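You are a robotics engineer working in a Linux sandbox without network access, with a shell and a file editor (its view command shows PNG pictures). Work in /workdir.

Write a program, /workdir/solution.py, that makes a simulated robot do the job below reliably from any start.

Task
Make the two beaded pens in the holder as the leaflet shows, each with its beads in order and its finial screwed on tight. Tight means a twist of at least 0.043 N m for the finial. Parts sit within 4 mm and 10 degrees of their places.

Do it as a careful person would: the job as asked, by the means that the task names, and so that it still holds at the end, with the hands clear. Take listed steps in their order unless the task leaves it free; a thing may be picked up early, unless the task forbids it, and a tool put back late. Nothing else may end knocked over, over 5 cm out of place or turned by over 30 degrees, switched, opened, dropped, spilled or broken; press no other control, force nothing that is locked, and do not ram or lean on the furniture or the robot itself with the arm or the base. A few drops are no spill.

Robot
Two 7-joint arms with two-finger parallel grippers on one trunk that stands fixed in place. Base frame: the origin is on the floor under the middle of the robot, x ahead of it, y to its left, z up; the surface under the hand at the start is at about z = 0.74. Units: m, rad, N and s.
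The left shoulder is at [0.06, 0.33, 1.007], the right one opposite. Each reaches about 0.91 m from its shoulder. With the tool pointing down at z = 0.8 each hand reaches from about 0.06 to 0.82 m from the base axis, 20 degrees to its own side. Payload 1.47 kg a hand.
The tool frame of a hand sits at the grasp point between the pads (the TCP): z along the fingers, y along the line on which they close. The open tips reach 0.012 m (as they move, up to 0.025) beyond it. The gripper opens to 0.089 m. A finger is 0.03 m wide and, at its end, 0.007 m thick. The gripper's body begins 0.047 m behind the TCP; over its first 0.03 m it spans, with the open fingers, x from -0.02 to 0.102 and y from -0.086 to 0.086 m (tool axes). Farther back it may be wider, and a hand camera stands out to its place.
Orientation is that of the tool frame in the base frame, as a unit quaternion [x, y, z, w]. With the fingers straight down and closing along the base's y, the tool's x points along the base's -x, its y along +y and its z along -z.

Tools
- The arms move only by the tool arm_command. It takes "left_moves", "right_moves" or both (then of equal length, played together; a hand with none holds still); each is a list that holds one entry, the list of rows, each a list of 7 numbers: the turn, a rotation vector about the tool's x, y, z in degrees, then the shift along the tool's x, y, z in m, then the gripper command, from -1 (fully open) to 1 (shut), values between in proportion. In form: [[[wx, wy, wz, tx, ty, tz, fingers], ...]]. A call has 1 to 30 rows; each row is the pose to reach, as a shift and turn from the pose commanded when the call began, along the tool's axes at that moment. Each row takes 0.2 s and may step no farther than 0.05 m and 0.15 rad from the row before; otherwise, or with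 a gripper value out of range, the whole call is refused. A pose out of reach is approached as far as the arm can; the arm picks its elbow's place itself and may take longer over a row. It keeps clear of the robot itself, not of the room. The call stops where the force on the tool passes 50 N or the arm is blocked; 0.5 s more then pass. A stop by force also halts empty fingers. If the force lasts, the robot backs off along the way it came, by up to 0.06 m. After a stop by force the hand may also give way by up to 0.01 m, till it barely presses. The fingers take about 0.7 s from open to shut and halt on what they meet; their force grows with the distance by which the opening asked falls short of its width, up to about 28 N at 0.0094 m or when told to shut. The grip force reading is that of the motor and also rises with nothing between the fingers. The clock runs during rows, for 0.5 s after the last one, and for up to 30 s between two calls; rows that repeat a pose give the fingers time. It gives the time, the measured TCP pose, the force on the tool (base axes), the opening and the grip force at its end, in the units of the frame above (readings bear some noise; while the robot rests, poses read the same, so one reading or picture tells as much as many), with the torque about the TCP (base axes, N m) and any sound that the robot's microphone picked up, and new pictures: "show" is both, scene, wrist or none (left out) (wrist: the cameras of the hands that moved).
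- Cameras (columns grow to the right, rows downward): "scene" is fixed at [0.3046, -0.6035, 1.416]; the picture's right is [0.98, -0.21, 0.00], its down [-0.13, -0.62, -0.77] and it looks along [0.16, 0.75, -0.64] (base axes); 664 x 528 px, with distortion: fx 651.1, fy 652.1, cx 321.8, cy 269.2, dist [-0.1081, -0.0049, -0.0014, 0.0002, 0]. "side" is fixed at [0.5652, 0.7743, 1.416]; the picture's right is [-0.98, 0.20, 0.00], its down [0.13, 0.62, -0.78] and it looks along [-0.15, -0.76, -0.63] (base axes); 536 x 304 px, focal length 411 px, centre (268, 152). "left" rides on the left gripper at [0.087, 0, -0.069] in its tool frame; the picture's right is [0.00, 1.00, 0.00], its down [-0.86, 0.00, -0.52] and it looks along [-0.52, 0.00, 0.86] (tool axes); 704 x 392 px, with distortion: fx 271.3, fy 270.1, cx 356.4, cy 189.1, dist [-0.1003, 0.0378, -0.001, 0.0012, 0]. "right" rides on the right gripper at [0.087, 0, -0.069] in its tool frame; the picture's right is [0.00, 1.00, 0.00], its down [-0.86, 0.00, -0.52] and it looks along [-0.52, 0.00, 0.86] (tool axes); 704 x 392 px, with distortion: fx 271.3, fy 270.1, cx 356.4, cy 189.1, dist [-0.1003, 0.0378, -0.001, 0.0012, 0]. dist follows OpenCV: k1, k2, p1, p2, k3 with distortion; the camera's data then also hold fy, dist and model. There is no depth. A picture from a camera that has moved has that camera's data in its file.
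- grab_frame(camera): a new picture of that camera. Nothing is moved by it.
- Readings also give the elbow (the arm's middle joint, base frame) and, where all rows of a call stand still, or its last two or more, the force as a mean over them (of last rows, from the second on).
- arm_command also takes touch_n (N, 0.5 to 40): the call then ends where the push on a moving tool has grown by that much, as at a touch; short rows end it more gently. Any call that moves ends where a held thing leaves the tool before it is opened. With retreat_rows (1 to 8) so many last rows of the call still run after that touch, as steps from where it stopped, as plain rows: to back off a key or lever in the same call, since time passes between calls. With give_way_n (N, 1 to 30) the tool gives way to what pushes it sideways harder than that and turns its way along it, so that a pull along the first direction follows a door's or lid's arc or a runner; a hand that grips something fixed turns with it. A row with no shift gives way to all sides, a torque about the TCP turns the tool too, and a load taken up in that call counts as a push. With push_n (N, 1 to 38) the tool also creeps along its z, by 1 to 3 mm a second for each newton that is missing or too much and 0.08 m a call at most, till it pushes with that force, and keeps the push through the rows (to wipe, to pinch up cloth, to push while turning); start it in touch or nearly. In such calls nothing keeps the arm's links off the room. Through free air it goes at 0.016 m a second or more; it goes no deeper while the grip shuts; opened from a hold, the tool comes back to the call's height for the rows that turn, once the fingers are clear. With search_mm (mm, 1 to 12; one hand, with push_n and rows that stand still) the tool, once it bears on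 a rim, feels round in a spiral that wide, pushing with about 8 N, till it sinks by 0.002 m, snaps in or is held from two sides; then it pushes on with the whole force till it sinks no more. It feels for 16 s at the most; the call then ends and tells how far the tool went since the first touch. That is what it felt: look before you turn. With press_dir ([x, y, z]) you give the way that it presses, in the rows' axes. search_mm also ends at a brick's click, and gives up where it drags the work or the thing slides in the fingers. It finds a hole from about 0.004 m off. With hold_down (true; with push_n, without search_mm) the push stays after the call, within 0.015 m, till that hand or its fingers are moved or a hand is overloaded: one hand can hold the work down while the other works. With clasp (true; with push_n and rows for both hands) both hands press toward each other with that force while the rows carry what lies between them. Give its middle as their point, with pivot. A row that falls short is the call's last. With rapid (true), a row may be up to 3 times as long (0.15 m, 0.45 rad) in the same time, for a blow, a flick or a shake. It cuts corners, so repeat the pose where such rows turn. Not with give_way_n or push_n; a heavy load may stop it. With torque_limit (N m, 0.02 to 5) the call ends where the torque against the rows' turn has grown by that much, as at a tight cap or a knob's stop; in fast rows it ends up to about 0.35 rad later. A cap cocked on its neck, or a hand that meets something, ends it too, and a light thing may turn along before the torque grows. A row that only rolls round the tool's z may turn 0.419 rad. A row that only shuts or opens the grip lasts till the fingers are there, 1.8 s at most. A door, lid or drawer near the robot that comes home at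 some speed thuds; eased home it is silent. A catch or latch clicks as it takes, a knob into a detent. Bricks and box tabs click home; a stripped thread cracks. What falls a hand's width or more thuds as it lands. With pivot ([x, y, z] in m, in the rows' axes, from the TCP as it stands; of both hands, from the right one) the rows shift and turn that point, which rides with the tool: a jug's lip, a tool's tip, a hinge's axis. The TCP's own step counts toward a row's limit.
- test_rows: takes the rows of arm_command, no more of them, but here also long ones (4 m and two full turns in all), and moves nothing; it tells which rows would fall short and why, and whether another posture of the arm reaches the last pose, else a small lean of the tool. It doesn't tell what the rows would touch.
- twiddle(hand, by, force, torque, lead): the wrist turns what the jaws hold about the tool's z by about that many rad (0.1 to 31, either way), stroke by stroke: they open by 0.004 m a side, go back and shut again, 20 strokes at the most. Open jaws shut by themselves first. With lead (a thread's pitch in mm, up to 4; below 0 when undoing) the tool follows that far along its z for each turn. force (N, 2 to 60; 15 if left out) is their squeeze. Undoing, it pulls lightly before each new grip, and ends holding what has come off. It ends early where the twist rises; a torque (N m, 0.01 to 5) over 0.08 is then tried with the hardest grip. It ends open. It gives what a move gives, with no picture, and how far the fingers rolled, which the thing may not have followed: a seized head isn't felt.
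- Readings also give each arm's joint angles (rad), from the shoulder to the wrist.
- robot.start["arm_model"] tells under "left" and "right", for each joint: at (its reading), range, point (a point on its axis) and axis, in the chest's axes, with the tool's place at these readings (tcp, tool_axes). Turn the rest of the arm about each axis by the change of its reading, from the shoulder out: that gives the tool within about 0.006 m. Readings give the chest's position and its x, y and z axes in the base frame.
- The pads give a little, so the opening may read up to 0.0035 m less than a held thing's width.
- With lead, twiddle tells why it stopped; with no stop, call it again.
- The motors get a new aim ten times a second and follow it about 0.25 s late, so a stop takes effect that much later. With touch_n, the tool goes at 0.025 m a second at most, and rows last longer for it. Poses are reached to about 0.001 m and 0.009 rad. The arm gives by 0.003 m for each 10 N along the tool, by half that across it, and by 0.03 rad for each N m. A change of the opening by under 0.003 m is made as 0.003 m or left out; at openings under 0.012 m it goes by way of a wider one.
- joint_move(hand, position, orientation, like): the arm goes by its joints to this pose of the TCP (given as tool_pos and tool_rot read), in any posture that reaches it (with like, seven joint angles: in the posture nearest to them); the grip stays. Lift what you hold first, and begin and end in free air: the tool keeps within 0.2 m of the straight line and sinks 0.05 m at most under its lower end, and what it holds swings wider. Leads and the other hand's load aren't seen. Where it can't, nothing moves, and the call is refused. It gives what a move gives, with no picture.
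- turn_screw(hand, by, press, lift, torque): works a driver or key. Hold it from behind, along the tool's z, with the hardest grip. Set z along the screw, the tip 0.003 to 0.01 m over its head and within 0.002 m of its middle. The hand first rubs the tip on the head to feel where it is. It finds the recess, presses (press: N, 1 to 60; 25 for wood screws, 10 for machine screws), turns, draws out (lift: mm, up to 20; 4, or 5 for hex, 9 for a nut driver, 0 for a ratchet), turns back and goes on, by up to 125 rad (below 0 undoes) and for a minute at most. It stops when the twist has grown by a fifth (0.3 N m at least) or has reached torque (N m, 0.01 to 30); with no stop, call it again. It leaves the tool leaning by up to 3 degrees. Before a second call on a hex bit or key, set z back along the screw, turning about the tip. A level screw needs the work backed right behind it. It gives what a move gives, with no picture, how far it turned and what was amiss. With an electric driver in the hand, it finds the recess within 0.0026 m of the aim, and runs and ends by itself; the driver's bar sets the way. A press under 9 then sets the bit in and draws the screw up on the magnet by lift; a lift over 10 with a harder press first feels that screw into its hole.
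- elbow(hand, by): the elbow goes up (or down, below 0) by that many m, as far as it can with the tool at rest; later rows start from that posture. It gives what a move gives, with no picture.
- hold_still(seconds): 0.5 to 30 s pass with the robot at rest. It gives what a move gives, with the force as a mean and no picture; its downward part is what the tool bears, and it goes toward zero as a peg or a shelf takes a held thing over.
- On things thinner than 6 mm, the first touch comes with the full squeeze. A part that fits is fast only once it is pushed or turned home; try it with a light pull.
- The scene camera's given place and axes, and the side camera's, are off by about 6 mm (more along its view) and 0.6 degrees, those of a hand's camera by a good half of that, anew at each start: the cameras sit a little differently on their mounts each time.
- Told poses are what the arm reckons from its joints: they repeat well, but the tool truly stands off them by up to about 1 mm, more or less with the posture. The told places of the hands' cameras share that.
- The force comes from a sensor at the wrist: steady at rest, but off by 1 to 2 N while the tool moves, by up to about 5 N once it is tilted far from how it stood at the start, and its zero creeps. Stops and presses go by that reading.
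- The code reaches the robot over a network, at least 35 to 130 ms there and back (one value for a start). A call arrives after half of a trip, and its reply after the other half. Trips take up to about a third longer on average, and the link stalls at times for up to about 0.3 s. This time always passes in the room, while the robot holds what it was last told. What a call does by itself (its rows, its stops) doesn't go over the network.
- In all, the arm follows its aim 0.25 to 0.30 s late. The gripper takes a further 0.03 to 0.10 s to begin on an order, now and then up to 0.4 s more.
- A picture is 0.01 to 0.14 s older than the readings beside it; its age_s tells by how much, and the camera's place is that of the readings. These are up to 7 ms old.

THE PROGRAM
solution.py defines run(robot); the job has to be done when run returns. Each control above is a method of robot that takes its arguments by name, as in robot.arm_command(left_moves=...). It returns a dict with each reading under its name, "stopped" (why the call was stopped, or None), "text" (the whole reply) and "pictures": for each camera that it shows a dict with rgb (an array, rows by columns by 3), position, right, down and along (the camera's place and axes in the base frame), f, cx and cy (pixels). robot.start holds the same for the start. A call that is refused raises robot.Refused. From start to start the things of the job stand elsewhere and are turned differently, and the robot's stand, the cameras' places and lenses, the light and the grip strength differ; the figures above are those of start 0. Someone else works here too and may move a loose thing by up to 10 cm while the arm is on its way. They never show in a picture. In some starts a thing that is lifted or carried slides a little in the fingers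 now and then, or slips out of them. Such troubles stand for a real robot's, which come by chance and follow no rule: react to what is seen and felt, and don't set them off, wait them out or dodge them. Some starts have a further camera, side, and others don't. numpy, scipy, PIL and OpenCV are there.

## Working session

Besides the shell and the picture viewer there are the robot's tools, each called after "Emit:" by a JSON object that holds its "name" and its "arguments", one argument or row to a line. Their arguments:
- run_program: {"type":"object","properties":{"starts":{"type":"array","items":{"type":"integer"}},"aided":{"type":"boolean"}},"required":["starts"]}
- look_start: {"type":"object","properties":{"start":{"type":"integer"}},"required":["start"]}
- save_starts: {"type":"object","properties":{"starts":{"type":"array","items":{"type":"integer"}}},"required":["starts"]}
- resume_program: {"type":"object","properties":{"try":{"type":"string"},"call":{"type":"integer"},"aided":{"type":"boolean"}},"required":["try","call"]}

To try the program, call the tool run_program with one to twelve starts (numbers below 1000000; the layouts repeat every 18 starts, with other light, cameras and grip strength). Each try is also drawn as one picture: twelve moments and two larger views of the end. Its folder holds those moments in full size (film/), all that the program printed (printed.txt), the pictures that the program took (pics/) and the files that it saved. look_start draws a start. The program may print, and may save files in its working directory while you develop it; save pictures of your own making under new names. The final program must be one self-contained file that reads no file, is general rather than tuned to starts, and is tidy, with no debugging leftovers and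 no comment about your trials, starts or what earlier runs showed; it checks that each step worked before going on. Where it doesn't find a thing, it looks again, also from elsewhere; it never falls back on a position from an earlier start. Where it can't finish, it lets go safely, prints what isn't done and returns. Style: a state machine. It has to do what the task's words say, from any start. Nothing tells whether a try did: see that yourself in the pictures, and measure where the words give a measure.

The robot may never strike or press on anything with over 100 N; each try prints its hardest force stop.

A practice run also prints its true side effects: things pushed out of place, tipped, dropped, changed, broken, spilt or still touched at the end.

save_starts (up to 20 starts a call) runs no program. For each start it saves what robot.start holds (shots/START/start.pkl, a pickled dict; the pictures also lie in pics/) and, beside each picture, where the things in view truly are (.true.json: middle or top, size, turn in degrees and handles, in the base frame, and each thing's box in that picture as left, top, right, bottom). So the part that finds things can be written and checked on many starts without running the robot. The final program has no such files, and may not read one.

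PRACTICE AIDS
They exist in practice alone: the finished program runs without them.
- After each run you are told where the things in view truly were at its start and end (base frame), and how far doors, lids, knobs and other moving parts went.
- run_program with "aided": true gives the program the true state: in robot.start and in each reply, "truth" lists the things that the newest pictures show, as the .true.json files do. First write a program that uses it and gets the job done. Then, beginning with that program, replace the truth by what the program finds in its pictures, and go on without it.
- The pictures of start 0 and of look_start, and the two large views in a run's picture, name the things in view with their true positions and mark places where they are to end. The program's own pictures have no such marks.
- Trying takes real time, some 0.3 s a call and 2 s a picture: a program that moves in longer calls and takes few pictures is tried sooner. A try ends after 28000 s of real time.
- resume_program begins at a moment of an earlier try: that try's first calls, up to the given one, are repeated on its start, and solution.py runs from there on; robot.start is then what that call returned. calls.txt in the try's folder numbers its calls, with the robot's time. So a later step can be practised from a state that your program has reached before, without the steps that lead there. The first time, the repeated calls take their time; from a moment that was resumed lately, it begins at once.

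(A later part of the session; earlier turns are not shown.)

```bash
cd /workdir; cat src/h_job.py
```

```text
# ---------------------------------------------------------------- the job

FINIAL_PITCH = 0.0008
FIRST_TURN = 1.2                       # made before the fingers first let go of a finial
RUN_DOWN_TORQUE, FINAL_TORQUE = 0.08, 0.1
LEAST_ROLL, MOST_ROLL = 24, 75         # a finial meets its stop after about six turns
MOST_TRIES, MOST_SETBACKS = 16, 14     # for one part
SURVEY_TARGETS = {"left": [(0.40, 0.27), (0.64, 0.27), (0.64, 0.05), (0.40, 0.05)],
                  "right": [(0.40, -0.36), (0.66, -0.36), (0.64, -0.14), (0.40, -0.14)]}
# Views of the holder that fix a camera's mount: roll of the wrist, distance, pitch, and the holder's place in the picture.
CALIBRATION_VIEWS = [(-125, 0.17, 0, (0, -0.05)), (-60, 0.26, 0, (0.35, -0.15)), (10, 0.17, 10, (-0.2, -0.05)),
                     (70, 0.24, 15, (-0.3, -0.2)), (130, 0.19, -10, (0.2, -0.1))]
# Offsets at which a part is tried in turn, away from the hand's camera and across.
FEELING = 0.002 * np.array([(0, 0), (1, 0), (-1, 0), (0, 0), (0, 1), (0, -1), (2, 0), (-2, 0), (1, 1), (-1, -1), (1, -1), (-1, 1)])


class State(Enum):
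    FIND_HOLDER = auto()
    CALIBRATE = auto()
    CHOOSE = auto()
    SEARCH = auto()
    LOCATE = auto()
    INSPECT = auto()
    PICK = auto()
    SET_ASIDE = auto()
    ALIGN = auto()
    INSERT = auto()
    THREAD = auto()
    START_FINIAL = auto()
    TIGHTEN = auto()
    VERIFY = auto()
    RECOVER = auto()
    FINISH = auto()
    DONE = auto()


class Job:
    """A state machine; each state is the method of its name and gives the next state."""

    def __init__(self, robot):
        self.robot = robot
        self.arms = [Arm(robot, "left"), Arm(robot, "right")]
        self.bench = Bench()
        self.planner = Planner(self.bench, self.arms)
        self.eyes = Eyes(self.bench)
        self.surveyed = False
        self.setbacks = 0
        self.arm = self.arms[1]  # the arm at work; the other one is parked
        self.part = None         # the part being dealt with
        self.doubted = None      # where a part last seemed to have moved as the hand came over it
        self.grasp = None        # how it was taken
        self.held = None         # its pose in the tool's frame
        self.aside = None        # where it is to be put down instead of being mounted
        self.target = None       # the stance that has it at the mouth of its hole, or at its rod's top
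        self.misses = 0          # how often it has failed to enter there
        self.way_out = None      # the stance to go back to while the hand is close to things
        self.rolled = 0.0        # how far a finial has been screwed on
        self.tight = False

    def run(self):
        state = State.FIND_HOLDER
        while state is not State.DONE:
            try:
                state = getattr(self, state.name.lower())()
            except (Trouble, self.robot.Refused) as trouble:
                print(f"{self.part or 'survey'}, {state.name.lower().replace('_', ' ')}: {trouble}")
                self.setbacks += 1
                if state is State.FINISH:
                    state = State.DONE
                else:
                    state = State.RECOVER if self.setbacks <= MOST_SETBACKS else State.FINISH
        undone = [str(part) for part in self.bench.loose()]
        print("Not done: " + ", ".join(undone) if undone else "Both pens are made.")

    # -- shared moves

    def park(self):
        arm = self.arm
        arm.travel(Stance(np.array([0.32, -0.48 * arm.side, 1.03]), -100 * DEG * arm.side), self.bench.obstacles(), LOOKING_OPENING)

    def use(self, arm):
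        if arm is not self.arm:
            self.park()
        self.arm = arm

    def look_at(self, target, distance, **options):
        """A hand camera's view of a point, or None where no hand can get one."""
        for arm, stance in self.planner.viewpoints(target, distance, self.arm, **options):
            self.use(arm)
            arm.travel(stance, self.bench.obstacles(), LOOKING_OPENING)
            return arm.look()
        return None

    def holds_part(self):
        widths = self.part.shape.width, self.grasp.pinch.width
        return min(widths) - 0.003 < self.arm.opening < max(widths) + 0.003

    def check_grip(self):
        if not self.holds_part():
            raise Trouble(f"the fingers stand at {self.arm.opening / MM:.1f} mm")

    def let_go(self, slack=0.012):
        self.arm.set_opening(self.part.shape.width + slack)
        self.arm.load, self.held = np.zeros((0, 4)), None

    def back_out(self):
        way_out, self.way_out = self.way_out, None
        if way_out is not None:
            self.arm.move(way_out)

    def lose(self, below):
        """The part has fallen to the table, probably near a point."""
        part = self.part
        part.pose, part.certainty, part.upset = part.resting(Pose(below)), 0.0, True

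    def missed(self, complaint):
        self.back_out()
        self.misses += 1
        if self.misses == len(FEELING):
            raise Trouble(complaint)
        return State.ALIGN

    def twist(self, angle, torque):
        """Screws the finial on; True where it has met that torque."""
        arm = self.arm
        arm.read(self.robot.twiddle(hand=arm.name, by=angle, force=20, torque=torque, lead=FINIAL_PITCH / MM))
        arm.aim, arm.asked_opening = arm.pose, arm.opening
        arm.load, self.held = np.zeros((0, 4)), None
        self.rolled += arm.reply["fingers rolled"]
        if arm.opening < FINIAL.width + 0.002:
            raise Trouble("the fingers no longer find it")
        return "twist" in (arm.stopped or "")

    # -- states

    def find_holder(self):
        start = self.robot.start
        views = [View(start["pictures"]["scene"])]
        views += [with_hand(View(start["pictures"][arm.name]), start[arm.name + "_grip_width"]) for arm in self.arms]
        holder, agreement = find_holder(views)
        for y in (-0.3, -0.15, 0.0):
            if agreement > 0.3 and not self.setbacks:
                break
            self.use(self.arms[1])
            self.arm.travel(Stance(np.array([0.42, y, 1.03]), 0.0, -15 * DEG), Obstacles(), LOOKING_OPENING)
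            views.append(self.arm.look())
            holder, agreement = find_holder(views)
        self.bench.set_fixtures(holder, find_leaflet(views, holder))
        return State.CALIBRATE

    def calibrate(self):
        """Each hand looks over its side of the table, and at the holder from several sides."""
        bench, views = self.bench, []
        for arm in self.arms:
            self.use(arm)
            wide = [self.look_at(np.array([x, y, TABLE + 0.07]), 0.21, arms=[arm]) for x, y in SURVEY_TARGETS[arm.name]]
            offset = bench.holder.p - arm.kinematics.shoulder
            facing = math.atan2(offset[1], offset[0]) + math.pi
            close = []
            for roll, distance, pitch, aside in CALIBRATION_VIEWS:
                stance = viewing(bench.holder.apply(HOLDER_HEIGHT * UP), facing - arm.side * roll * DEG, pitch * DEG, distance, aside)
                stance = arm.drawn_in(stance, TABLE)
                if arm.way_down(stance, bench.obstacles(), Bulk(LOOKING_OPENING)):
                    arm.travel(stance, bench.obstacles(), LOOKING_OPENING)
                    close.append(arm.look())
            if len(close) < 3:
                raise Trouble("the holder cannot be looked at closely")
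            arm.holder, arm.mount, share = fit_holder(close, find_holder(close)[0], np.zeros(6))
            if share < 0.7:
                raise Trouble("the holder is not seen well enough")
            for view in filter(None, wide + close):
                view.set_mount(arm.mount)
                views.append(with_hand(view, LOOKING_OPENING))
            bench.set_fixtures(arm.holder, bench.leaflet)
        bench.set_fixtures(bench.holder, find_leaflet(views, bench.holder))
        self.eyes.survey(views)
        self.surveyed, self.setbacks = True, 0
        return State.CHOOSE

    def choose(self):
        """Doubtful parts are looked at first, and those that the standing pens would hem in are moved; then the leaflet's order holds."""
        loose = self.bench.loose()
        if not loose:
            return State.FINISH
        early = []
        if loose[0].shape is BARREL:
            early = chain((part for part in loose if part.certainty < TURNED_UP and part.tries < 2),
                          (part for part in loose if part.tries < 4 and self.planner.hemmed_in(part)))
        self.part = next(iter(early), loose[0])
        self.part.tries += 1
        self.target, self.misses, self.rolled, self.tight = None, 0, 0.0, False
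        if self.part.tries > MOST_TRIES:
            return State.FINISH
        return State.LOCATE if self.part.certainty > 0 else State.SEARCH

    def search(self):
        """Looks over the table, beginning where the part was last."""
        part = self.part
        last = np.append((part.pose or self.bench.holder).p[:2], TABLE + 0.07)
        places = level_grid([0.62, 0.02], 0.28, 0.49, 0.14, last[2]).reshape(-1, 3)
        for place in [last, *sorted(places, key=lambda place: np.linalg.norm(place - last))]:
            view = self.look_at(place, 0.18)
            if view and part in self.eyes.scan(view, place, 0.15):
                return State.LOCATE
        self.eyes.mirages.clear()
        part.tries += MOST_TRIES // 3
        part.upset = True
        raise Trouble("it is nowhere to be seen")

    def locate(self):
        part = self.part
        before, middle = part.pose, part.pose.apply(part.shape.middle)
        view = self.look_at(middle, 0.2, turned_by=(0, 1.2, -1.2)[self.setbacks % 3])
        if view is None:
            raise Trouble("no hand can get a view of it")
        if part not in self.eyes.scan(view, middle, 0.12):
            if not part.confirmed:
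                self.eyes.mirages.append(before.p)
            part.certainty, part.confirmed = 0.0, False
            return State.CHOOSE
        part.confirmed = np.linalg.norm(part.pose.p - before.p) < 0.025
        part.certainty = max(part.certainty, TURNED_UP)
        if not part.confirmed:
            return State.CHOOSE
        return State.INSPECT if part.upset and part.shape is not BARREL else State.PICK

    def inspect(self):
        """A part that has fallen is looked at from all round, to tell which way up it lies."""
        part = self.part
        views = [self.arm.look()]
        views += [self.look_at(part.pose.p, 0.15, pitches=(-18, -5, 10), turned_by=roll) for roll in (-2, -1, 0, 1, 2)]
        sighting = examine([self.eyes.mask(view) for view in views if view], part, part.pose)
        if sighting is None or sighting.score < STILL_THERE:
            self.eyes.mirages.append(part.pose.p)
            part.certainty, part.confirmed = 0.0, False
            return State.CHOOSE
        part.pose, part.upset = sighting.pose, False
        return State.PICK

    def pick(self):
        part, bench = self.part, self.bench
        if part is not bench.loose()[0] and not self.planner.hemmed_in(part):
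            return State.CHOOSE
        grasp, self.aside = self.planner.way_to_take(part, part is bench.loose()[0], self.arm)
        self.use(grasp.arm)
        arm, pose = grasp.arm, part.pose
        arm.travel(grasp.above, bench.obstacles(), grasp.opening)
        self.eyes.scan(arm.look(), pose.apply(part.shape.middle), 0.07, tolerance=0.0045 if part.shape is BARREL else 0.003)
        changed = part.certainty == 0 or part.pose is not pose
        part.certainty = max(part.certainty, STILL_THERE)
        if changed and (self.doubted is None or np.linalg.norm(self.doubted - pose.p) > 0.004):
            self.doubted = pose.p
            return State.CHOOSE
        part.pose = pose
        self.planner.fumbled.append(grasp.stance)
        if grasp.gap(bench.obstacles(without=[part])) < 0.0005:
            return State.CHOOSE
        self.grasp, self.way_out, part.upset = grasp, grasp.above, True
        if not (arm.move(grasp.stance.toward(grasp.above, 0.35), touch_n=5) and arm.move(grasp.stance, stride=0.002, touch_n=4)):
            if arm.pose.p[2] > grasp.stance.p[2] + 0.002:
                raise Trouble("the fingers met something")
            arm.move(arm.stance.shifted(0.001 * UP))
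        held = gripped(arm.pose.inverse() @ pose)
        arm.set_opening(0)
        self.check_grip()
        self.held, arm.load, part.upset = held, part.balls(held), part.is_tipped(pose)
        self.back_out()
        self.check_grip()
        return State.SET_ASIDE if self.aside else State.ALIGN

    def set_aside(self):
        arm, part, there = self.arm, self.part, self.aside
        self.target = None
        arm.travel(there.above, self.bench.obstacles(without=[part]))
        self.check_grip()
        self.way_out = there.above
        arm.move(there.stance.toward(there.above, 0.3))
        arm.move(there.stance, stride=0.002, touch_n=3)
        part.pose = part.resting(there.stance.pose @ self.held)
        self.let_go()
        self.back_out()
        return State.CHOOSE

    def align(self):
        arm, part = self.arm, self.part
        stance = self.planner.delivery(part, arm, self.held)
        if stance is None:
            raise Trouble("it cannot be brought to its place")
        self.target = stance.shifted(-HOVER * UP)
        arm.travel(stance, self.bench.obstacles(without=[part]))
        self.check_grip()
        view = arm.look()
        held = self.eyes.in_hand(view, part, self.held)
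        mouth = self.planner.mouth(part, arm)
        if part.shape is not BARREL:
            mouth = self.eyes.rod_top(view, part, mouth, arm.holder)
        aim = mouth + about_z(stance.yaw) @ [*FEELING[self.misses], 0]
        self.target = Stance.placing(held.apply(entering_end(part)), aim, stance.yaw, stance.pitch)
        self.way_out = self.target.shifted(HOVER * UP)
        return {BARREL.name: State.INSERT, FINIAL.name: State.START_FINIAL}.get(part.shape.name, State.THREAD)

    def insert(self):
        arm, target = self.arm, self.target
        arm.move(target.shifted(0.008 * UP))
        arm.move(target.shifted(-PEN_ENTRY * UP), stride=0.002, touch_n=6)
        if arm.pose.p[2] > target.p[2] - PEN_CAUGHT:
            return self.missed("it does not go into the hole")
        self.let_go(0.018)
        self.way_out = arm.stance.shifted(-0.06 * arm.aim.r[:, 2])
        self.back_out()
        return State.VERIFY

    def thread(self):
        arm, target = self.arm, self.target
        arm.move(target.shifted(0.005 * UP))
        if not arm.move(target.shifted(-0.009 * UP), stride=0.001, touch_n=2.5):
            return self.missed("it does not go onto the rod")
        arm.move(target.shifted(-self.planner.depth(self.part) * UP), stride=0.004, touch_n=4)
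        self.let_go()
        self.back_out()
        return State.VERIFY

    def start_finial(self):
        """The finial is set on the rod, turned a little and lifted: where its thread has taken, the pen comes along."""
        arm = self.arm
        arm.move(self.target.shifted(0.003 * UP))
        if arm.move(self.target.shifted(-0.007 * UP), stride=0.001, touch_n=2):
            return self.missed("it does not meet the rod")
        low = arm.stance
        started = Stance.placing(self.held.p, low.pose.apply(self.held.p), low.yaw - FIRST_TURN)
        arm.move(started)
        before = arm.look()
        arm.move(started.shifted(0.014 * UP), stride=0.004)
        if not self.eyes.pen_follows(before, arm.look(), self.part, arm.holder):
            return self.missed("it does not take on the rod")
        arm.move(started.shifted(0.003 * UP), stride=0.004, touch_n=3)
        arm.move(started, stride=0.001, touch_n=3)
        self.target, self.rolled = low, FIRST_TURN
        return State.TIGHTEN

    def tighten(self):
        arm = self.arm
        if self.held is None:
            arm.travel(self.target.shifted(HOVER * UP), self.bench.obstacles(without=[self.part]), FINIAL.width + 0.01)
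        self.way_out = self.target.shifted(HOVER * UP)
        while not self.tight:
            if self.rolled > MOST_ROLL:
                self.rolled = LEAST_ROLL
                raise Trouble("it does not get tight")
            if self.held is None:
                arm.move(self.target.shifted(-min(self.rolled / (2 * math.pi), 6) * FINIAL_PITCH * UP))
            if self.twist(14, RUN_DOWN_TORQUE) and self.twist(2, FINAL_TORQUE):
                if self.rolled < LEAST_ROLL:
                    raise Trouble("it jams on the thread")
                self.tight = True
        self.way_out = arm.stance.shifted(0.025 * UP)
        self.back_out()
        return State.VERIFY

    def verify(self):
        arm, part = self.arm, self.part
        seat, released = self.bench.seat(part, arm.holder).p, arm.pose.p
        part.pose, part.certainty = self.bench.seat(part), 0.0
        if not self.eyes.is_mounted(arm.look(), part, arm.holder):
            view = self.look_at(seat, 0.16, arms=[arm], pitches=(0, -10), turned_by=1.0)
            if view is None or not self.eyes.is_mounted(view, part, arm.holder):
                self.lose(released)
                self.target = None
                raise Trouble("it is not in its place")
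        if part.shape is FINIAL and not self.tight:
            return State.TIGHTEN
        part.mounted, self.setbacks = True, 0
        self.planner.fumbled.clear()
        return State.CHOOSE

    def recover(self):
        """Gets clear of things; a part still held is put back where it was taken."""
        arm = self.arm
        if not self.surveyed:
            return State.FIND_HOLDER
        if self.held is not None:
            arm.set_opening(0)
            if self.holds_part():
                self.back_out()
                self.aside, self.part.upset = self.grasp, True
                return State.SET_ASIDE
            self.lose(arm.pose.apply(self.held.p))
        if self.way_out is not None:
            self.let_go()
        arm.load, self.held = np.zeros((0, 4)), None
        self.back_out()
        over_its_place = self.target is not None and np.linalg.norm((arm.pose.p - self.target.p)[:2]) < 0.02
        return State.VERIFY if over_its_place else State.CHOOSE

    def finish(self):
        """Whatever is still held is lowered until it touches, and let go."""
        arm = self.arm
        if self.held is not None:
            above = arm.stance
            arm.move(above.shifted((self.grasp.stance.p[2] - above.p[2]) * UP), stride=0.005, touch_n=3)
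            self.let_go()
            self.way_out = above
        self.back_out()
        self.park()
        return State.DONE


def run(robot):
    Job(robot).run()
```

```bash
cd /workdir; cat src/e_parts.py src/f_seeing2.py src/d_leaflet.py
```

```text
# ---------------------------------------------------------------- the parts

SHOULDER_SEATED = 0.028    # a seated barrel's top, over the holder's top
BARREL_LENGTH, PEN_POINT, COLLAR_TOP, ROD_TOP = 0.062, 0.078, 0.004, 0.069
ROD_RADIUS = 0.00125
PEN_PLAY = 0.003           # how far a seated pen's tip can lean


@dataclass
class Shape:
    """A convex body round its hole's axis (z); fingers close along its y, which repeats every period."""
    name: str
    points: np.ndarray
    width: float
    period: float
    tilts: tuple = ()          # of its axis, in degrees, at which it comes to rest after a fall

    @property
    def height(self):
        return float(np.ptp(self.points[:, 2]))

    @property
    def middle(self):
        return (self.points[:, 2].min() + self.height / 2) * UP

    @property
    def radius(self):
        return float(np.linalg.norm(self.points[:, :2], axis=1).max())

    def is_upright(self, pose):
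        """A bead may stand either way up."""
        return (pose.r[2, 2] if self is FINIAL else abs(pose.r[2, 2])) > 0.95

    def on_table(self, point, rot):
        return Pose(np.array([point[0], point[1], TABLE - (self.points @ rot[2]).min()]), rot)

    def tipped(self, point, tilt, direction):
        """On the table, on one of its faces, with its axis tilted toward a direction."""
        return self.on_table(point, about_z(direction) @ about_y(tilt) @ about_z(math.pi / 2))


def turned(profile, count=24, phase=0.0):
    """A body from (radius, height) pairs in millimetres."""
    return MM * np.vstack([ring(radius, z, count, phase) for radius, z in profile])


def mirrored(profile):
    return profile + [(radius, -z) for radius, z in profile]


ROUND = Shape("round", turned(mirrored([(7.8, 0.8), (7.3, 2.8), (6.3, 4.7), (4.9, 6.1), (3.5, 7.0)])), 0.0153, 0.0, (30, 50, 70, 90))
DISC = Shape("disc", turned(mirrored([(9.3, 2.8), (8.1, 4.0)])), 0.0185, 0.0, (90,))
HEXAGON = Shape("hexagon", turned(mirrored([(9.4, 2.5), (4.8, 7.5)]), 6), 0.0164, 60 * DEG, (55, 90))
CUBE = Shape("cube", turned(mirrored([(9.9, 7.0)]), 4, 45 * DEG), 0.014, 90 * DEG, (45, 90))
FINIAL = Shape("finial", turned([(6.6, -7.5), (6.6, 2.5), (5.8, 5.0), (4.0, 6.7), (1.5, 7.5)]), 0.0133, 0.0, (90, 180))
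BARREL = Shape("barrel", turned([(7.8, 0.0), (7.8, -62.0), (3.9, -70.0)], 4, 45 * DEG), 0.011, 90 * DEG)


@dataclass(eq=False)
class Part:
    """A bead's or finial's frame lies in its middle, a pen's where the rod leaves the barrel."""
    colour: str
    shape: Shape
    side: str
    pose: Pose = None
    certainty: float = 0.0     # the best score with which it was seen there
    confirmed: bool = False    # whether it was seen from straight above
    upset: bool = False        # whether it has fallen, and it is not yet known which way up it lies
    mounted: bool = False
    tries: int = 0

    def __str__(self):
        return f"{self.colour} {self.shape.name} ({self.side} pen)"

    def is_tipped(self, pose):
        return self.shape is not BARREL and not self.shape.is_upright(pose)

    def resting(self, pose):
        """The usual pose on the table below a pose."""
        if self.shape is BARREL:
            return self.shape.tipped(pose.p, math.pi / 2, bearing(pose.r[:, 2]))
        return self.shape.on_table(pose.p, about_z(yaw_of(pose)))

    def balls(self, pose):
        if self.shape is not BARREL:
            return balls_at(pose.p, self.shape.radius + 0.0005)
        along = np.arange(-PEN_POINT + 0.003, ROD_TOP, 0.005)
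        return balls_at(pose.apply(along[:, None] * UP), np.where(along < COLLAR_TOP, 0.0065, 0.003))


def leaflet_steps():
    """The parts in the order of the leaflet's steps 2 to 8."""
    return [Part("pink", BARREL, "left"), Part("teal", BARREL, "right"),
            Part("green", CUBE, "right"), Part("red", ROUND, "left"),
            Part("black", DISC, "right"), Part("white", DISC, "left"),
            Part("blue", ROUND, "right"), Part("orange", HEXAGON, "left"),
            Part("teal", DISC, "right"), Part("pink", DISC, "left"),
            Part("purple", HEXAGON, "right"), Part("yellow", CUBE, "left"),
            Part("chrome", FINIAL, "right"), Part("chrome", FINIAL, "left")]


class Bench:
    """What is known of the things on the table."""

    def __init__(self):
        self.parts = leaflet_steps()
        self.holder = None
        self.fixtures = []

    def set_fixtures(self, holder, leaflet):
        self.holder, self.leaflet = holder, leaflet
        board = leaflet @ Pose(np.zeros(3), about_y(math.asin(LEAFLET_SLOPE[0])))
        half = LEAFLET_WIDTH / 2 + 0.015
        self.fixtures = [Block(holder, HOLDER_BOX[0], HOLDER_BOX[-1], 0.004),
                         Block(holder, [-0.011, -0.092, -0.004], [0.011, 0.092, 0.0015], 0.004),
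                         Block(holder, [-0.004, -0.086, -0.004], [0.004, 0.086, 0.0045], 0.004),
                         Block(board, [-0.01, -half, 0], [0.1, half, LEAFLET_HEIGHT + 0.015], 0.02)]

    def pen(self, side):
        return [part for part in self.parts if part.side == side]

    def rise_of(self, part):
        """The height of a mounted part's frame over its hole."""
        pen = self.pen(part.side)
        if part.shape is BARREL:
            return SHOULDER_SEATED
        below = sum(bead.shape.height for bead in pen[1:pen.index(part)])
        return SHOULDER_SEATED + COLLAR_TOP + below + part.shape.height / 2 + 0.001 * (part.shape is FINIAL)

    def seat(self, part, holder=None):
        return (holder or self.holder) @ Pose(HOLES[part.side] + self.rise_of(part) * UP)

    def loose(self):
        return [part for part in self.parts if not part.mounted]

    def obstacles(self, without=(), finished=False):
        """With finished, as it will be with both pens standing."""
        balls = [part.balls(part.pose) for part in self.loose() if part.pose is not None and part not in without
                 and not (finished and part.shape is BARREL)]
        balls += [part.balls(self.seat(part)) + [0, 0, 0, PEN_PLAY] for part in self.parts
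                  if (part.mounted or finished) and part not in without]
        return Obstacles(self.fixtures, balls)


# Least scores of a sighting: where the part was, where it has gone from there, and where that is not known.
STILL_THERE, TURNED_UP, BEYOND_DOUBT = 0.15, 0.28, 0.5
NEAR_EDGE = 0.24           # of the table's usable part


class Eyes:
    """Keeps the bench's knowledge up to date from the hands' pictures."""

    def __init__(self, bench):
        self.bench = bench
        self.mirages = []        # places that seemed to hold a part until they were looked at closely

    def mask(self, view):
        bench = self.bench
        view.hide(bench.holder.apply(HOLDER_BOX), 1)
        hide_leaflet(view, bench.leaflet)
        for part in bench.parts:
            if part.mounted:
                view.hide(bench.seat(part).apply(part.shape.points), 4)
        return view

    def survey(self, views):
        top = TopView([self.mask(view) for view in views], [0.56, -0.02], 0.3, 0.52)
        self.bench.fixtures += top.clutter()
        self.update(views, top, least=0.08)

    def scan(self, view, centre, reach, tolerance=0.0):
        """Looks over the table round a point; gives the loose parts that it shows."""
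        return self.update([self.mask(view)], TopView([view], centre, reach, reach), tolerance=tolerance)

    def update(self, views, top, least=TURNED_UP, tolerance=0.0):
        loose = sorted(self.bench.loose(), key=lambda part: (part.shape is FINIAL, part.shape is not BARREL))
        seen = {}

        def accept(part, sighting):
            seen[part] = sighting
            for view in best_views(views, sighting.pose.p, len(views)):
                view.hide(sighting.pose.apply(part.shape.points), 1)

        for part in loose:
            if part.pose is not None and top.covers(part.pose.apply(part.shape.middle)):
                sighting = examine(views, part, part.pose)
                if sighting and sighting.score >= STILL_THERE and self.is_free(part, sighting.pose, seen):
                    accept(part, sighting)
                elif sighting:
                    part.certainty, part.upset = 0.0, part.upset or part.is_tipped(part.pose)
        for part in sorted((part for part in loose if part not in seen), key=lambda part: part.certainty > 0):
            spots = (pose for pose in top.spots(part) if self.is_free(part, pose, seen) and
                     all(np.linalg.norm(pose.p - mirage) > 0.006 for mirage in self.mirages))
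            sightings = filter(None, (examine(views, part, pose) for pose in islice(spots, 5)))
            best = best_of(sighting for sighting in sightings if self.is_free(part, sighting.pose, seen))
            if best and best.score >= (BEYOND_DOUBT if part.certainty > 0 else least):
                if part.certainty == 0 or np.linalg.norm(best.pose.p - part.pose.p) < 0.13:
                    accept(part, best)
        for part, sighting in seen.items():
            part.certainty = max(part.certainty, sighting.score)
            if part.pose is None or np.linalg.norm(sighting.pose.p - part.pose.p) > tolerance:
                part.pose = sighting.pose
        return set(seen)

    def is_free(self, part, pose, seen):
        """Whether nothing else is known at that place; colourless parts are not looked for on the holder's shiny feet."""
        middle = pose.apply(part.shape.middle)
        taken = Obstacles(self.bench.fixtures, [other.balls(sighting.pose) for other, sighting in seen.items()])
        low = middle if part.colour in TINTS else np.array([middle[0], middle[1], TABLE + 0.002])
        return middle[0] > NEAR_EDGE and taken.gap_to_balls(balls_at(low, 0.002 if part.colour in TINTS else 0.004)) > 0

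    def in_hand(self, view, part, held):
        """The part's pose in the tool's frame, after it may have slid between the fingers."""
        pose = view.tool @ held
        if part.shape is BARREL:
            return view.tool.inverse() @ pose.shifted(self.pen_slide(view, pose))
        fitted, strength = settle([view], part, pose, [view.tool.r[:, 2]], 0.006, in_hand=True)
        return view.tool.inverse() @ fitted if strength > 0.3 else held

    def pen_slide(self, view, pose):
        """How far a held pen's lower end stands from where it should, from the edge at which its barrel tapers."""
        inward = unit((view.pose.p - pose.p) * [1, 1, 0])
        edge = pose.apply([0, 0, -BARREL_LENGTH]) + inward * BARREL.width / 2
        points = edge + np.linspace(-0.002, 0.002, 5)[:, None] * view.tool.r[:, 1]
        pixels = view.project(points)
        flow = (view.project(points + MM * inward) - pixels) / MM
        offsets, steepness = steepest_fall(view, view.rgb[..., 2] - 0.55 * view.rgb[..., 1], pixels, unit(flow), 10)
        return inward * np.median(offsets / np.linalg.norm(flow, axis=1)) if np.median(steepness) > 2 else np.zeros(3)

    def on_rod(self, view, part, holder):
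        """Fits a bead at its seat: its pose, and the strength of its outline."""
        return settle([view], part, self.bench.seat(part, holder), np.eye(3)[:2], 0.003)

    def rod_top(self, view, part, mouth, holder):
        """A pen leans in its hole; the topmost bead shows which way."""
        pen = self.bench.pen(part.side)
        below = pen[pen.index(part) - 1]
        if below.shape is BARREL:
            return mouth
        pose, strength = self.on_rod(view, below, holder)
        return np.array([pose.p[0], pose.p[1], mouth[2]]) if strength > 0.25 else mouth

    def pen_follows(self, before, after, part, holder):
        """Whether the beads rose with the hand between two views."""
        beads = self.bench.pen(part.side)[2:-1]
        points = np.linspace(self.bench.seat(beads[0], holder).p, self.bench.seat(beads[-1], holder).p, 40)
        points = points + 0.007 * unit((before.pose.p - points) * [1, 1, 0])
        points = points[:, None] + np.linspace(-0.004, 0.004, 5)[:, None] * before.tool.r[:, 1]
        first = tint_of(np.log(before.sample(before.project(points)) + 8))
        shares = np.linspace(-0.3, 1.3, 17)
        changes = [tint_of(np.log(after.sample(after.project(points + share * (after.pose.p - before.pose.p))) + 8)) - first
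                   for share in shares]
        return shares[np.argmin([np.abs(change).mean() for change in changes])] > 0.65

    def is_mounted(self, view, part, holder):
        """A barrel must show up to the height of its seat and no higher; a finial must cover the last bead's top."""
        ground = view.project(level_grid(holder.p, 0.25, 0.3, 0.02, TABLE).reshape(-1, 3))
        ground = ground[view.sees(ground)]
        seat = self.bench.seat(part, holder).p
        near = unit((view.pose.p - seat) * [1, 1, 0])

        def shown(colour, points):
            return likeness(colour, np.log(view.sample(view.project(points)) + 8) - np.median(np.log(view.sample(ground) + 8), 0)).mean()

        if part.shape is BARREL:
            below, above = (seat + BARREL.width / 2 * near + np.linspace(*span, 9)[:, None] * UP for span in ((-0.022, -0.006), (0.01, 0.018)))
            return shown(part.colour, below) > 0.5 > shown(part.colour, above)
        if part.shape is FINIAL:
            bead = self.bench.pen(part.side)[-2]
            pose, strength = self.on_rod(view, bead, holder)
            face = pose.p + ring(0.0038, bead.shape.height / 2)
            return strength > 0.2 and shown(bead.colour, face) < 0.5
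        pose, strength = self.on_rod(view, part, holder)
        return strength > 0.25 and (Outline(view, part, pose).colouring(ground) or 0) > 0.35


# ---------------------------------------------------------------- the leaflet, as something to keep clear of

LEAFLET_WIDTH, LEAFLET_HEIGHT = 0.42, 0.297
LEAFLET_SLOPE = np.array([0.453, 0.0, 0.891])


def leaflet_points(leaflet, across, up):
    """Points of the board; its frame lies in the middle of its foot, with x to its back."""
    across, up = np.broadcast_arrays(np.asarray(across, float), np.asarray(up, float))
    return leaflet.apply(across[..., None] * [0, 1, 0] + up[..., None] * LEAFLET_SLOPE)


def hide_leaflet(view, leaflet):
    rows, columns = view.hidden.shape
    board = leaflet @ Pose(np.zeros(3), about_y(math.asin(LEAFLET_SLOPE[0])))
    eye = board.inverse().apply(view.pose.p)
    rays = view.rays(np.stack(np.meshgrid(np.arange(1.5, columns, 4), np.arange(1.5, rows, 4)), -1)) @ board.r
    hit = eye - rays * (eye[0] / np.where(np.abs(rays[..., :1]) > 1e-6, rays[..., :1], 1e-6))
    covered = (eye[0] * rays[..., 0] < 0) & (np.abs(hit[..., 1]) < LEAFLET_WIDTH / 2 + 0.012) & (hit[..., 2] > -0.003)
    covered &= hit[..., 2] < LEAFLET_HEIGHT + 0.012
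    view.hidden = np.maximum(view.hidden, cv2.resize(covered.astype(np.float32), (columns, rows)))


def print_density(view):
    """Where thin dark marks lie close together on a light ground, from 0 to 1."""
    grey = np.log(cv2.GaussianBlur(view.rgb.mean(2), (0, 0), 0.7) + 10)
    ground = cv2.morphologyEx(grey, cv2.MORPH_CLOSE, np.ones((9, 9), np.uint8))
    marks = (ground - grey > 0.1) & (ground > np.median(grey) - 0.3)
    return np.clip(cv2.GaussianBlur(marks.astype(np.float32), (0, 0), 6) / 0.15, 0, 1)


def find_leaflet(views, holder):
    """The board's pose, from where the views agree on print inside a light outline of its size."""
    cell, gap = 0.006, 0.008
    across = np.arange(-0.5, 0.5, cell)
    up = np.concatenate([[-gap, gap], np.linspace(0.02, 0.27, 8), [LEAFLET_HEIGHT - gap, LEAFLET_HEIGHT + gap]])
    half = round(LEAFLET_WIDTH / 2 / cell)
    window = np.ones(2 * half + 1) / (2 * half + 1)
    layers = [np.dstack([np.log(cv2.GaussianBlur(view.rgb[..., 0], (0, 0), 1.5) + 10), print_density(view),
                         np.where(view.hidden > 0, 0, 1).astype(np.float32)]) for view in views]
    best = (-np.inf, None)
    for yaw in np.arange(-24, 25, 2) * DEG:
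        for back in np.arange(0.1, 0.33, cell):
            leaflet = upright_pose(*(holder.p + back * heading(yaw)), yaw)
            grid = leaflet_points(leaflet, across[:, None], up[None, :])
            score = 0
            for view, layer in zip(views, layers):
                light, marks, seen = np.moveaxis(view.sample(view.project(grid), layer), 2, 0)
                light[seen < 0.99] = np.nan
                foot, top = (np.nan_to_num(np.clip(light[:, i] - light[:, j], -0.25, 0.25)) for i, j in ((1, 0), (-2, -1)))
                sides = np.nan_to_num(np.clip(np.roll(light, -2, 0) - np.roll(light, 2, 0), -0.25, 0.25))[:, 2:-2].mean(1)
                printed = ((marks - 0.3) * seen)[:, 2:-2].mean(1)
                score = score + np.convolve(1.5 * foot + top + 0.5 * printed, window, "same")
                score = score + 0.7 * (np.roll(sides, half) - np.roll(sides, -half))
            at = half + int(score[half:-half].argmax())
            if score[at] > best[0]:
                best = (score[at], upright_pose(*leaflet.apply([0, across[at], 0]), yaw))
    return best[1]
```

```bash
cd /workdir; cat src/f_seeing.py
```

```text
# ---------------------------------------------------------------- seeing the parts

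# Colours as (log red/green, log blue/green), against a neutral grey.
TINTS = {"red": (1.04, -0.06), "pink": (0.66, 0.30), "purple": (0.45, 0.74), "blue": (-0.77, 0.44), "teal": (-1.02, -0.03),
         "green": (-0.68, -0.81), "yellow": (0.17, -1.25), "orange": (0.55, -0.79)}
TABLE_TINT = np.array([-0.12, 0.09])
DOME, DOME_RISE = np.array([0.0062, 0.0062, 0.0046]), 0.0047


def tint_of(logs):
    return np.stack([logs[..., 0] - logs[..., 1], logs[..., 2] - logs[..., 1]], -1)


def likeness(colour, contrast):
    """From 0 to 1: how well a pixel fits a colour, given its log ratios to the table beside it."""
    tint, light = tint_of(contrast) + TABLE_TINT, contrast.mean(-1)
    if colour in TINTS:
        along = unit(TINTS[colour])
        depth, aside = tint @ along, np.abs(tint @ [-along[1], along[0]])
        return np.clip((depth - 0.15) / 0.2, 0, 1) * np.clip((0.4 - aside / np.maximum(depth, 0.01)) / 0.18, 0, 1)
    grey = np.clip((0.42 - np.linalg.norm(tint, axis=-1)) / 0.12, 0, 1)
    warmth = contrast[..., 0] - contrast[..., 2]
    if colour == "chrome":
        wooden = np.clip((1.0 - np.linalg.norm(tint, axis=-1)) / 0.3, 0, 1) * np.clip((0.2 - np.abs(tint.sum(-1))) / 0.08, 0, 1)
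        return np.maximum(grey, wooden) * np.clip((np.maximum(light, 0) + np.maximum(warmth, 0) - 0.03) / 0.13, 0, 1)
    if colour == "black":
        return grey * np.clip((-light - 0.35) / 0.4, 0, 1) * np.clip(1 + warmth / 0.15, 0, 1)
    return grey * np.clip((np.maximum(light, 0) + np.maximum(warmth, 0) - 0.04) / 0.2, 0, 1) * np.clip((light + 0.8) / 0.3, 0, 1)


def sparkle(contrast):
    """From 0 to 1: how far small spots stand out brighter than what is close round them."""
    spots = cv2.morphologyEx(contrast.mean(2), cv2.MORPH_TOPHAT, cv2.getStructuringElement(cv2.MORPH_ELLIPSE, (5, 5)))
    return np.minimum(cv2.GaussianBlur(spots, (0, 0), 1.2) / 0.15, 1)


def slopes_of(view):
    """The picture's slopes to the right and downward, relative to the local brightness."""
    if view.slopes is None:
        smooth = cv2.GaussianBlur(view.rgb, (0, 0), 0.7)
        level = cv2.GaussianBlur(view.rgb.mean(2), (0, 0), 5)[..., None] + 20
        view.slopes = [cv2.Sobel(smooth, cv2.CV_32F, dx, 1 - dx, scale=1 / 8) / level for dx in (1, 0)]
    return view.slopes


def sky_patch(view, pose):
    """The rim of the patch in which a finial mirrors what is above the table; the rest of it vanishes against the table."""
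    normals = unit(view.pose.p - pose.p) + ring(1, 0)
    if FINIAL.is_upright(pose):
        return pose.p + DOME_RISE * UP + DOME * unit(normals * DOME)
    points = pose.apply(FINIAL.points)
    return points[(normals @ points.T).argmax(1)]


class Outline:
    """A part's expected outline in a view; between the fingers it lies in the shade and shows little colour."""

    def __init__(self, view, part, pose, in_hand=False):
        self.view, self.colour, self.tinted = view, part.colour, part.colour in TINTS and not in_hand
        points = sky_patch(view, pose) if part.shape is FINIAL and not in_hand else pose.apply(part.shape.points)
        _, _, self.pixels, self.normals = loop_samples(view, points[silhouette(view, points)], 1.5, 1.0)
        middle = points.mean(0)
        self.middle = view.project(middle)
        self.flow = (view.project(middle + MM * np.eye(3)) - self.middle) / MM

    def edges(self, shifts):
        """For each shift of the part and each point of its outline: how strong the edge is, and whether it is in sight."""
        view = self.view
        pixels = self.pixels + (shifts @ self.flow)[:, None]
        right, down = (view.sample(pixels, slope) for slope in slopes_of(view))
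        across = right * self.normals[:, :1] + down * self.normals[:, 1:]
        along = down * self.normals[:, :1] - right * self.normals[:, 1:]
        if self.tinted:
            a, b = TINTS[self.colour]
            direction = np.exp(0.5 * np.array([a, 0, b]))
            direction = unit(direction - direction.mean())
            strength = -across @ direction - 0.5 * np.abs(along @ direction)
        else:
            weigh = np.array([[0.2, 0.2, 0.2], [0.9, 0, -0.9]]).T
            strength = np.linalg.norm(across @ weigh, axis=-1) - 0.7 * np.linalg.norm(along @ weigh, axis=-1)
        strength = np.maximum(strength - 0.002, 0)
        visible = view.sees(pixels)
        return visible * strength / (strength + 0.025), visible

    def closure(self):
        """The strength of the edges on the weaker half of the outline, which tells a small thing from a corner of a large one."""
        strength, visible = (values[0] for values in self.edges(np.zeros((1, 3))))
        sectors = [part.mean() for part in np.array_split(strength[visible], 8)] if visible.sum() >= 8 else [0.0]
        return float(np.mean(sorted(sectors)[:4]))

    def colouring(self, ground=None):
        """How well the inside has the part's colour, against the ground's pixels; None where either is hidden."""
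        view = self.view
        inner = np.vstack([self.middle + share * (self.pixels - self.middle) for share in (0.5, 0.7)])
        if ground is None:
            ground = np.vstack([self.pixels + reach * np.linalg.norm(self.flow, axis=0).max() * self.normals for reach in (0.008, 0.014)])
        inner, ground = inner[view.sees(inner)], ground[view.sees(ground)]
        if min(len(inner), len(ground)) < 10:
            return None
        share = likeness(self.colour, np.log(view.sample(inner) + 8) - np.median(np.log(view.sample(ground) + 8), 0)).mean()
        return min(float(share) / (0.6 if self.colour == "chrome" else 1), 1.0)


def settle(views, part, pose, axes, reach, turns=(0.0,), in_hand=False):
    """The pose near the given one whose outline fits best, and the strength of that outline from 0 to 1.

    The part is shifted along the axes, by up to reach, and turned about its middle."""
    middle = part.shape.middle
    step = max(reach / 6, 0.0006)
    turn_step = abs(turns[1] - turns[0]) if len(turns) > 1 else 0.0
    for _ in range(3):
        ticks = np.arange(-round(reach / step), round(reach / step) + 1) * step
        shifts = np.stack(np.meshgrid(*[ticks] * len(axes)), -1).reshape(-1, len(axes)) @ np.asarray(axes, float)
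        best = (-1.0, pose)
        for angle in turns:
            rot = about_z(angle) @ pose.r
            turned_pose = Pose(pose.apply(middle) - rot @ middle, rot)
            strength, seen = sum(np.mean(Outline(view, part, turned_pose, in_hand).edges(shifts), 2) for view in views)
            scores = strength / np.maximum(seen, 0.5)
            if scores.max() > best[0]:
                best = (float(scores.max()), turned_pose.shifted(shifts[scores.argmax()]))
        score, pose = best
        reach, step, turn_step = step, step / 3, turn_step / 3
        turns = turn_step * np.arange(-2, 3) if turn_step else (0.0,)
    return pose, score


def streak(view, start, end):
    """From 0 to 1: how clearly a rod lies between two points; None where that is hidden."""
    aside = unit(np.cross(end - start, view.pose.p - start))
    pixels = view.project(np.linspace(start, end, 32)[:, None] + np.linspace(-0.006, 0.006, 25)[:, None] * aside)
    visible = view.sees(pixels).all(1).reshape(4, 8).all(1)
    if not visible.any():
        return None
    profiles = np.log(view.sample(pixels) + 8).reshape(4, 8, 25, 3).mean(1)[visible]
    before, after = profiles[:, 7:-7] - profiles[:, 1:-13], profiles[:, 7:-7] - profiles[:, 13:-1]
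    ridge = np.where(before * after > 0, np.minimum(np.abs(before), np.abs(after)), 0).mean(2).max(1)
    return float(np.minimum(ridge / 0.1, 1).mean())


class TopView:
    """The table from above as some views show it: each cell's log ratios to the table round it."""
    CELL = 0.002

    def __init__(self, views, centre, half_x, half_y):
        self.grid = level_grid(centre, half_x, half_y, self.CELL, TABLE + 0.009)
        self.layers, self.grounds, self.weights = [], [], []
        for view in views:
            pixels = view.project(self.grid)
            toward = view.pose.p - self.grid
            distance = np.linalg.norm(toward, axis=2)
            steep = toward[..., 2] / distance
            visible = view.sees(pixels) & (steep > 0.5) & (toward @ view.pose.r[:, 2] < -0.4 * distance)
            if visible.sum() < 100:
                continue
            nearest = ndimage.distance_transform_edt(~visible, return_distances=False, return_indices=True)
            colours = view.sample(pixels, cv2.GaussianBlur(view.rgb, (0, 0), 0.7))
            ground = cv2.medianBlur(np.clip(colours[tuple(nearest)], 0, 255).round().astype(np.uint8), 23)
            ground = np.log(ground.astype(np.float32) + 8)
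            self.layers.append(np.log(colours + 8) - ground)
            self.grounds.append(ground[..., 1] - ground[..., 2])
            self.weights.append((visible * (0.25 * steep / distance) ** 2).astype(np.float32))

    def covers(self, point):
        return bool(np.all(point[:2] > self.grid[0, 0, :2]) and np.all(point[:2] < self.grid[-1, -1, :2]))

    def blend(self, maps):
        total = sum((values * weight for values, weight in zip(maps, self.weights)), np.zeros(self.grid.shape[:2]))
        return (total / (sum(self.weights) + 0.08)).astype(np.float32)

    def clutter(self):
        """Low blocks over the large patches that are much yellower than the table, such as paper or wood."""
        yellowness = self.blend(self.grounds)
        count, labels, stats, _ = cv2.connectedComponentsWithStats(np.uint8(yellowness > np.median(yellowness) + 0.36))
        blocks = []
        for label in range(1, count):
            if stats[label, cv2.CC_STAT_AREA] * self.CELL ** 2 > 0.035 ** 2:
                middle, size, angle = cv2.minAreaRect(self.grid[labels == label][:, :2].astype(np.float32))
                half = np.array(size) / 2 + 0.004
                blocks.append(Block(upright_pose(*middle, TABLE, angle * DEG), [*-half, 0], [*half, 0.01], 0.01))
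        return blocks

    def peaks(self, match, apart):
        cells = 2 * round(apart / self.CELL) + 1
        rows, columns = np.nonzero((match == ndimage.maximum_filter(match, cells)) & (match > 0.08))
        return [(rows[i], columns[i]) for i in np.argsort(-match[rows, columns])[:40]]

    def spots(self, part):
        """Poses at which the part may lie, the likeliest first."""
        evidence = self.blend([likeness(part.colour, contrast) for contrast in self.layers])
        if part.shape is FINIAL:
            evidence = 0.3 * evidence + self.blend([sparkle(contrast) for contrast in self.layers])
        offsets = level_grid([0, 0], 0.0401, 0.0401, self.CELL, 0.0)

        def matched(beyond):
            inside, around = beyond < 0, (beyond > 0.003) & (beyond < 0.009)
            return cv2.filter2D(evidence, -1, (inside / inside.sum() - around / around.sum()).astype(np.float32))

        if part.shape is not BARREL:
            radius = 0.005 if part.shape is FINIAL else part.shape.width / 2
            match = matched(np.linalg.norm(offsets, axis=2) - radius)
            drop = np.array([0, 0, part.shape.height / 2 - 0.009])
            return [Pose(self.grid[at] + drop) for at in self.peaks(match, 0.008)]
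        directions = np.arange(24) * 7.5 * DEG
        matches = np.array([matched((np.abs(offsets @ about_z(direction))[..., :2] - [0.033, 0.0055]).max(2)) for direction in directions])
        found = [(self.grid[at], directions[matches[(slice(None), *at)].argmax()]) for at in self.peaks(matches.max(0), 0.03)]
        return [BARREL.tipped(middle + 0.033 * heading(direction), math.pi / 2, direction) for middle, direction in found]


@dataclass
class Sighting:
    pose: Pose
    outline: float
    colour: float
    mark: float       # a bead's hole, a pen's rod or a finial's glint

    @property
    def score(self):
        return self.outline * self.colour * (0.5 + 0.5 * self.mark)


def hole_darkness(view, part, pose):
    """How much darker the hole's mouth is than the face round it, from 0 to 1; None where it is hidden or turned away."""
    facing = unit(view.pose.p - pose.p) @ pose.r[:, 2]
    end = -1 if facing < 0 or part.shape is FINIAL else 1
    top = part.shape.height / 2
    mouth, face = (view.project(pose.apply(ring(radius, end * z, 12))) for radius, z in ((0.0008, top - 0.001), (0.0046, top)))
    if end * facing < 0.45 or not view.sees(np.vstack([mouth, face])).all():
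        return None
    inside, around = (np.log(view.sample(pixels).max(1) + 8) for pixels in (mouth, face))
    return float(np.clip((np.percentile(around, 30) - inside.mean()) / 0.3, 0, 1))


def stripes(view, pose):
    """From 0 to 1: how nearly the reflections on a lying finial run along its axis; None where it is hidden."""
    side = unit(np.cross(pose.r[:, 2], view.pose.p - pose.p))
    angles = np.linspace(-1, 1, 15)[:, None]
    girth = FINIAL.radius * (np.cos(angles) * np.cross(side, pose.r[:, 2]) + np.sin(angles) * side)
    pixels = view.project(pose.apply(np.linspace(-0.006, 0.002, 8)[:, None] * UP)[:, None] + girth)
    if not view.sees(pixels).all():
        return None
    logs = np.log(view.sample(pixels) + 8)
    return float(np.clip(2 * logs.mean(0).var(0).sum() / (logs.var((0, 1)).sum() + 0.001) - 1, 0, 1))


def glint(view, pose):
    """From 0 to 1: how clearly a finial's dome shows a highlight; None where it is hidden."""
    rim = view.project(sky_patch(view, pose))
    inner, outer = (rim.mean(0) + np.array(shares)[:, None, None] * (rim - rim.mean(0)) for shares in ((0.2, 0.45, 0.7, 0.9), (1.6,)))
    if not view.sees(inner).all():
        return None
    inside, around = (np.log(view.sample(pixels).mean(-1) + 8) for pixels in (inner, outer))
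    return float(np.clip((inside.max() - max(np.percentile(inside, 40), np.percentile(around, 75)) - 0.05) / 0.25, 0, 1))


def best_views(views, point, count):
    """The views that show a point nearest and most nearly from above."""
    def worth(view):
        toward = view.pose.p - point
        if toward @ view.pose.r[:, 2] > -0.4 * np.linalg.norm(toward):
            return 0
        return view.sees(view.project(point + ring(0.008, 0, 8))).mean() ** 2 * toward[2] ** 2 / np.linalg.norm(toward) ** 3
    return [view for view in sorted(views, key=worth, reverse=True)[:count] if worth(view) > 0.3]


def mean_of(values, otherwise):
    values = [value for value in values if value is not None]
    return float(np.mean(values)) if values else otherwise


def mark_of(view, part, pose):
    if part.shape is BARREL:
        return streak(view, pose.apply([0, 0, 0.014]), pose.apply([0, 0, 0.062]))
    if part.shape is FINIAL and pose.r[2, 2] > -0.5:
        return glint(view, pose) if FINIAL.is_upright(pose) else stripes(view, pose)
    return hole_darkness(view, part, pose)


def sight(views, part, pose, turns=(0.0,)):
    """Fits a part that lies near a pose; None where no view shows it."""
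    pose, _ = settle(views, part, pose, np.eye(3)[:2], 0.0036, turns)
    outlines = [Outline(view, part, pose) for view in views]
    colour = mean_of([outline.colouring() for outline in outlines], None)
    if colour is None:
        return None
    return Sighting(pose, mean_of([outline.closure() for outline in outlines], 0), colour,
                    mean_of([mark_of(view, part, pose) for view in views], 0.4))


def best_of(sightings):
    return max(filter(None, sightings), key=lambda sighting: sighting.score, default=None)


def examine(views, part, pose):
    """The best sighting near a pose; a pen is tried both ways round, and a part that has fallen every way up."""
    shape = part.shape
    views = best_views(views, pose.apply(shape.middle), 6 if part.upset else 3)
    if not views:
        return None
    if shape is BARREL:
        turns = np.arange(-2, 3) * 3 * DEG
        first = sight(views, part, pose, turns)
        return first and best_of([first, sight(views, part, Pose(first.pose.apply([0, 0, -0.067]), about_z(math.pi) @ first.pose.r), turns)])
    if part.is_tipped(pose) and not part.upset:
        return sight(views, part, pose)
    upright = sight(views, part, part.resting(pose), np.arange(0, shape.period - 0.01, 10 * DEG) if shape.period else (0.0,))
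    if not (part.upset and upright):
        return upright
    best = best_of([upright] + [sight(views, part, shape.tipped(upright.pose.p, tilt * DEG, direction * DEG))
                                for tilt in shape.tilts for direction in (range(0, 360, 15) if tilt < 180 else [0])])
    return best_of(sight(views, part, Pose(best.pose.p, about_z(angle * DEG) @ best.pose.r)) for angle in (0, -5, 5))
```

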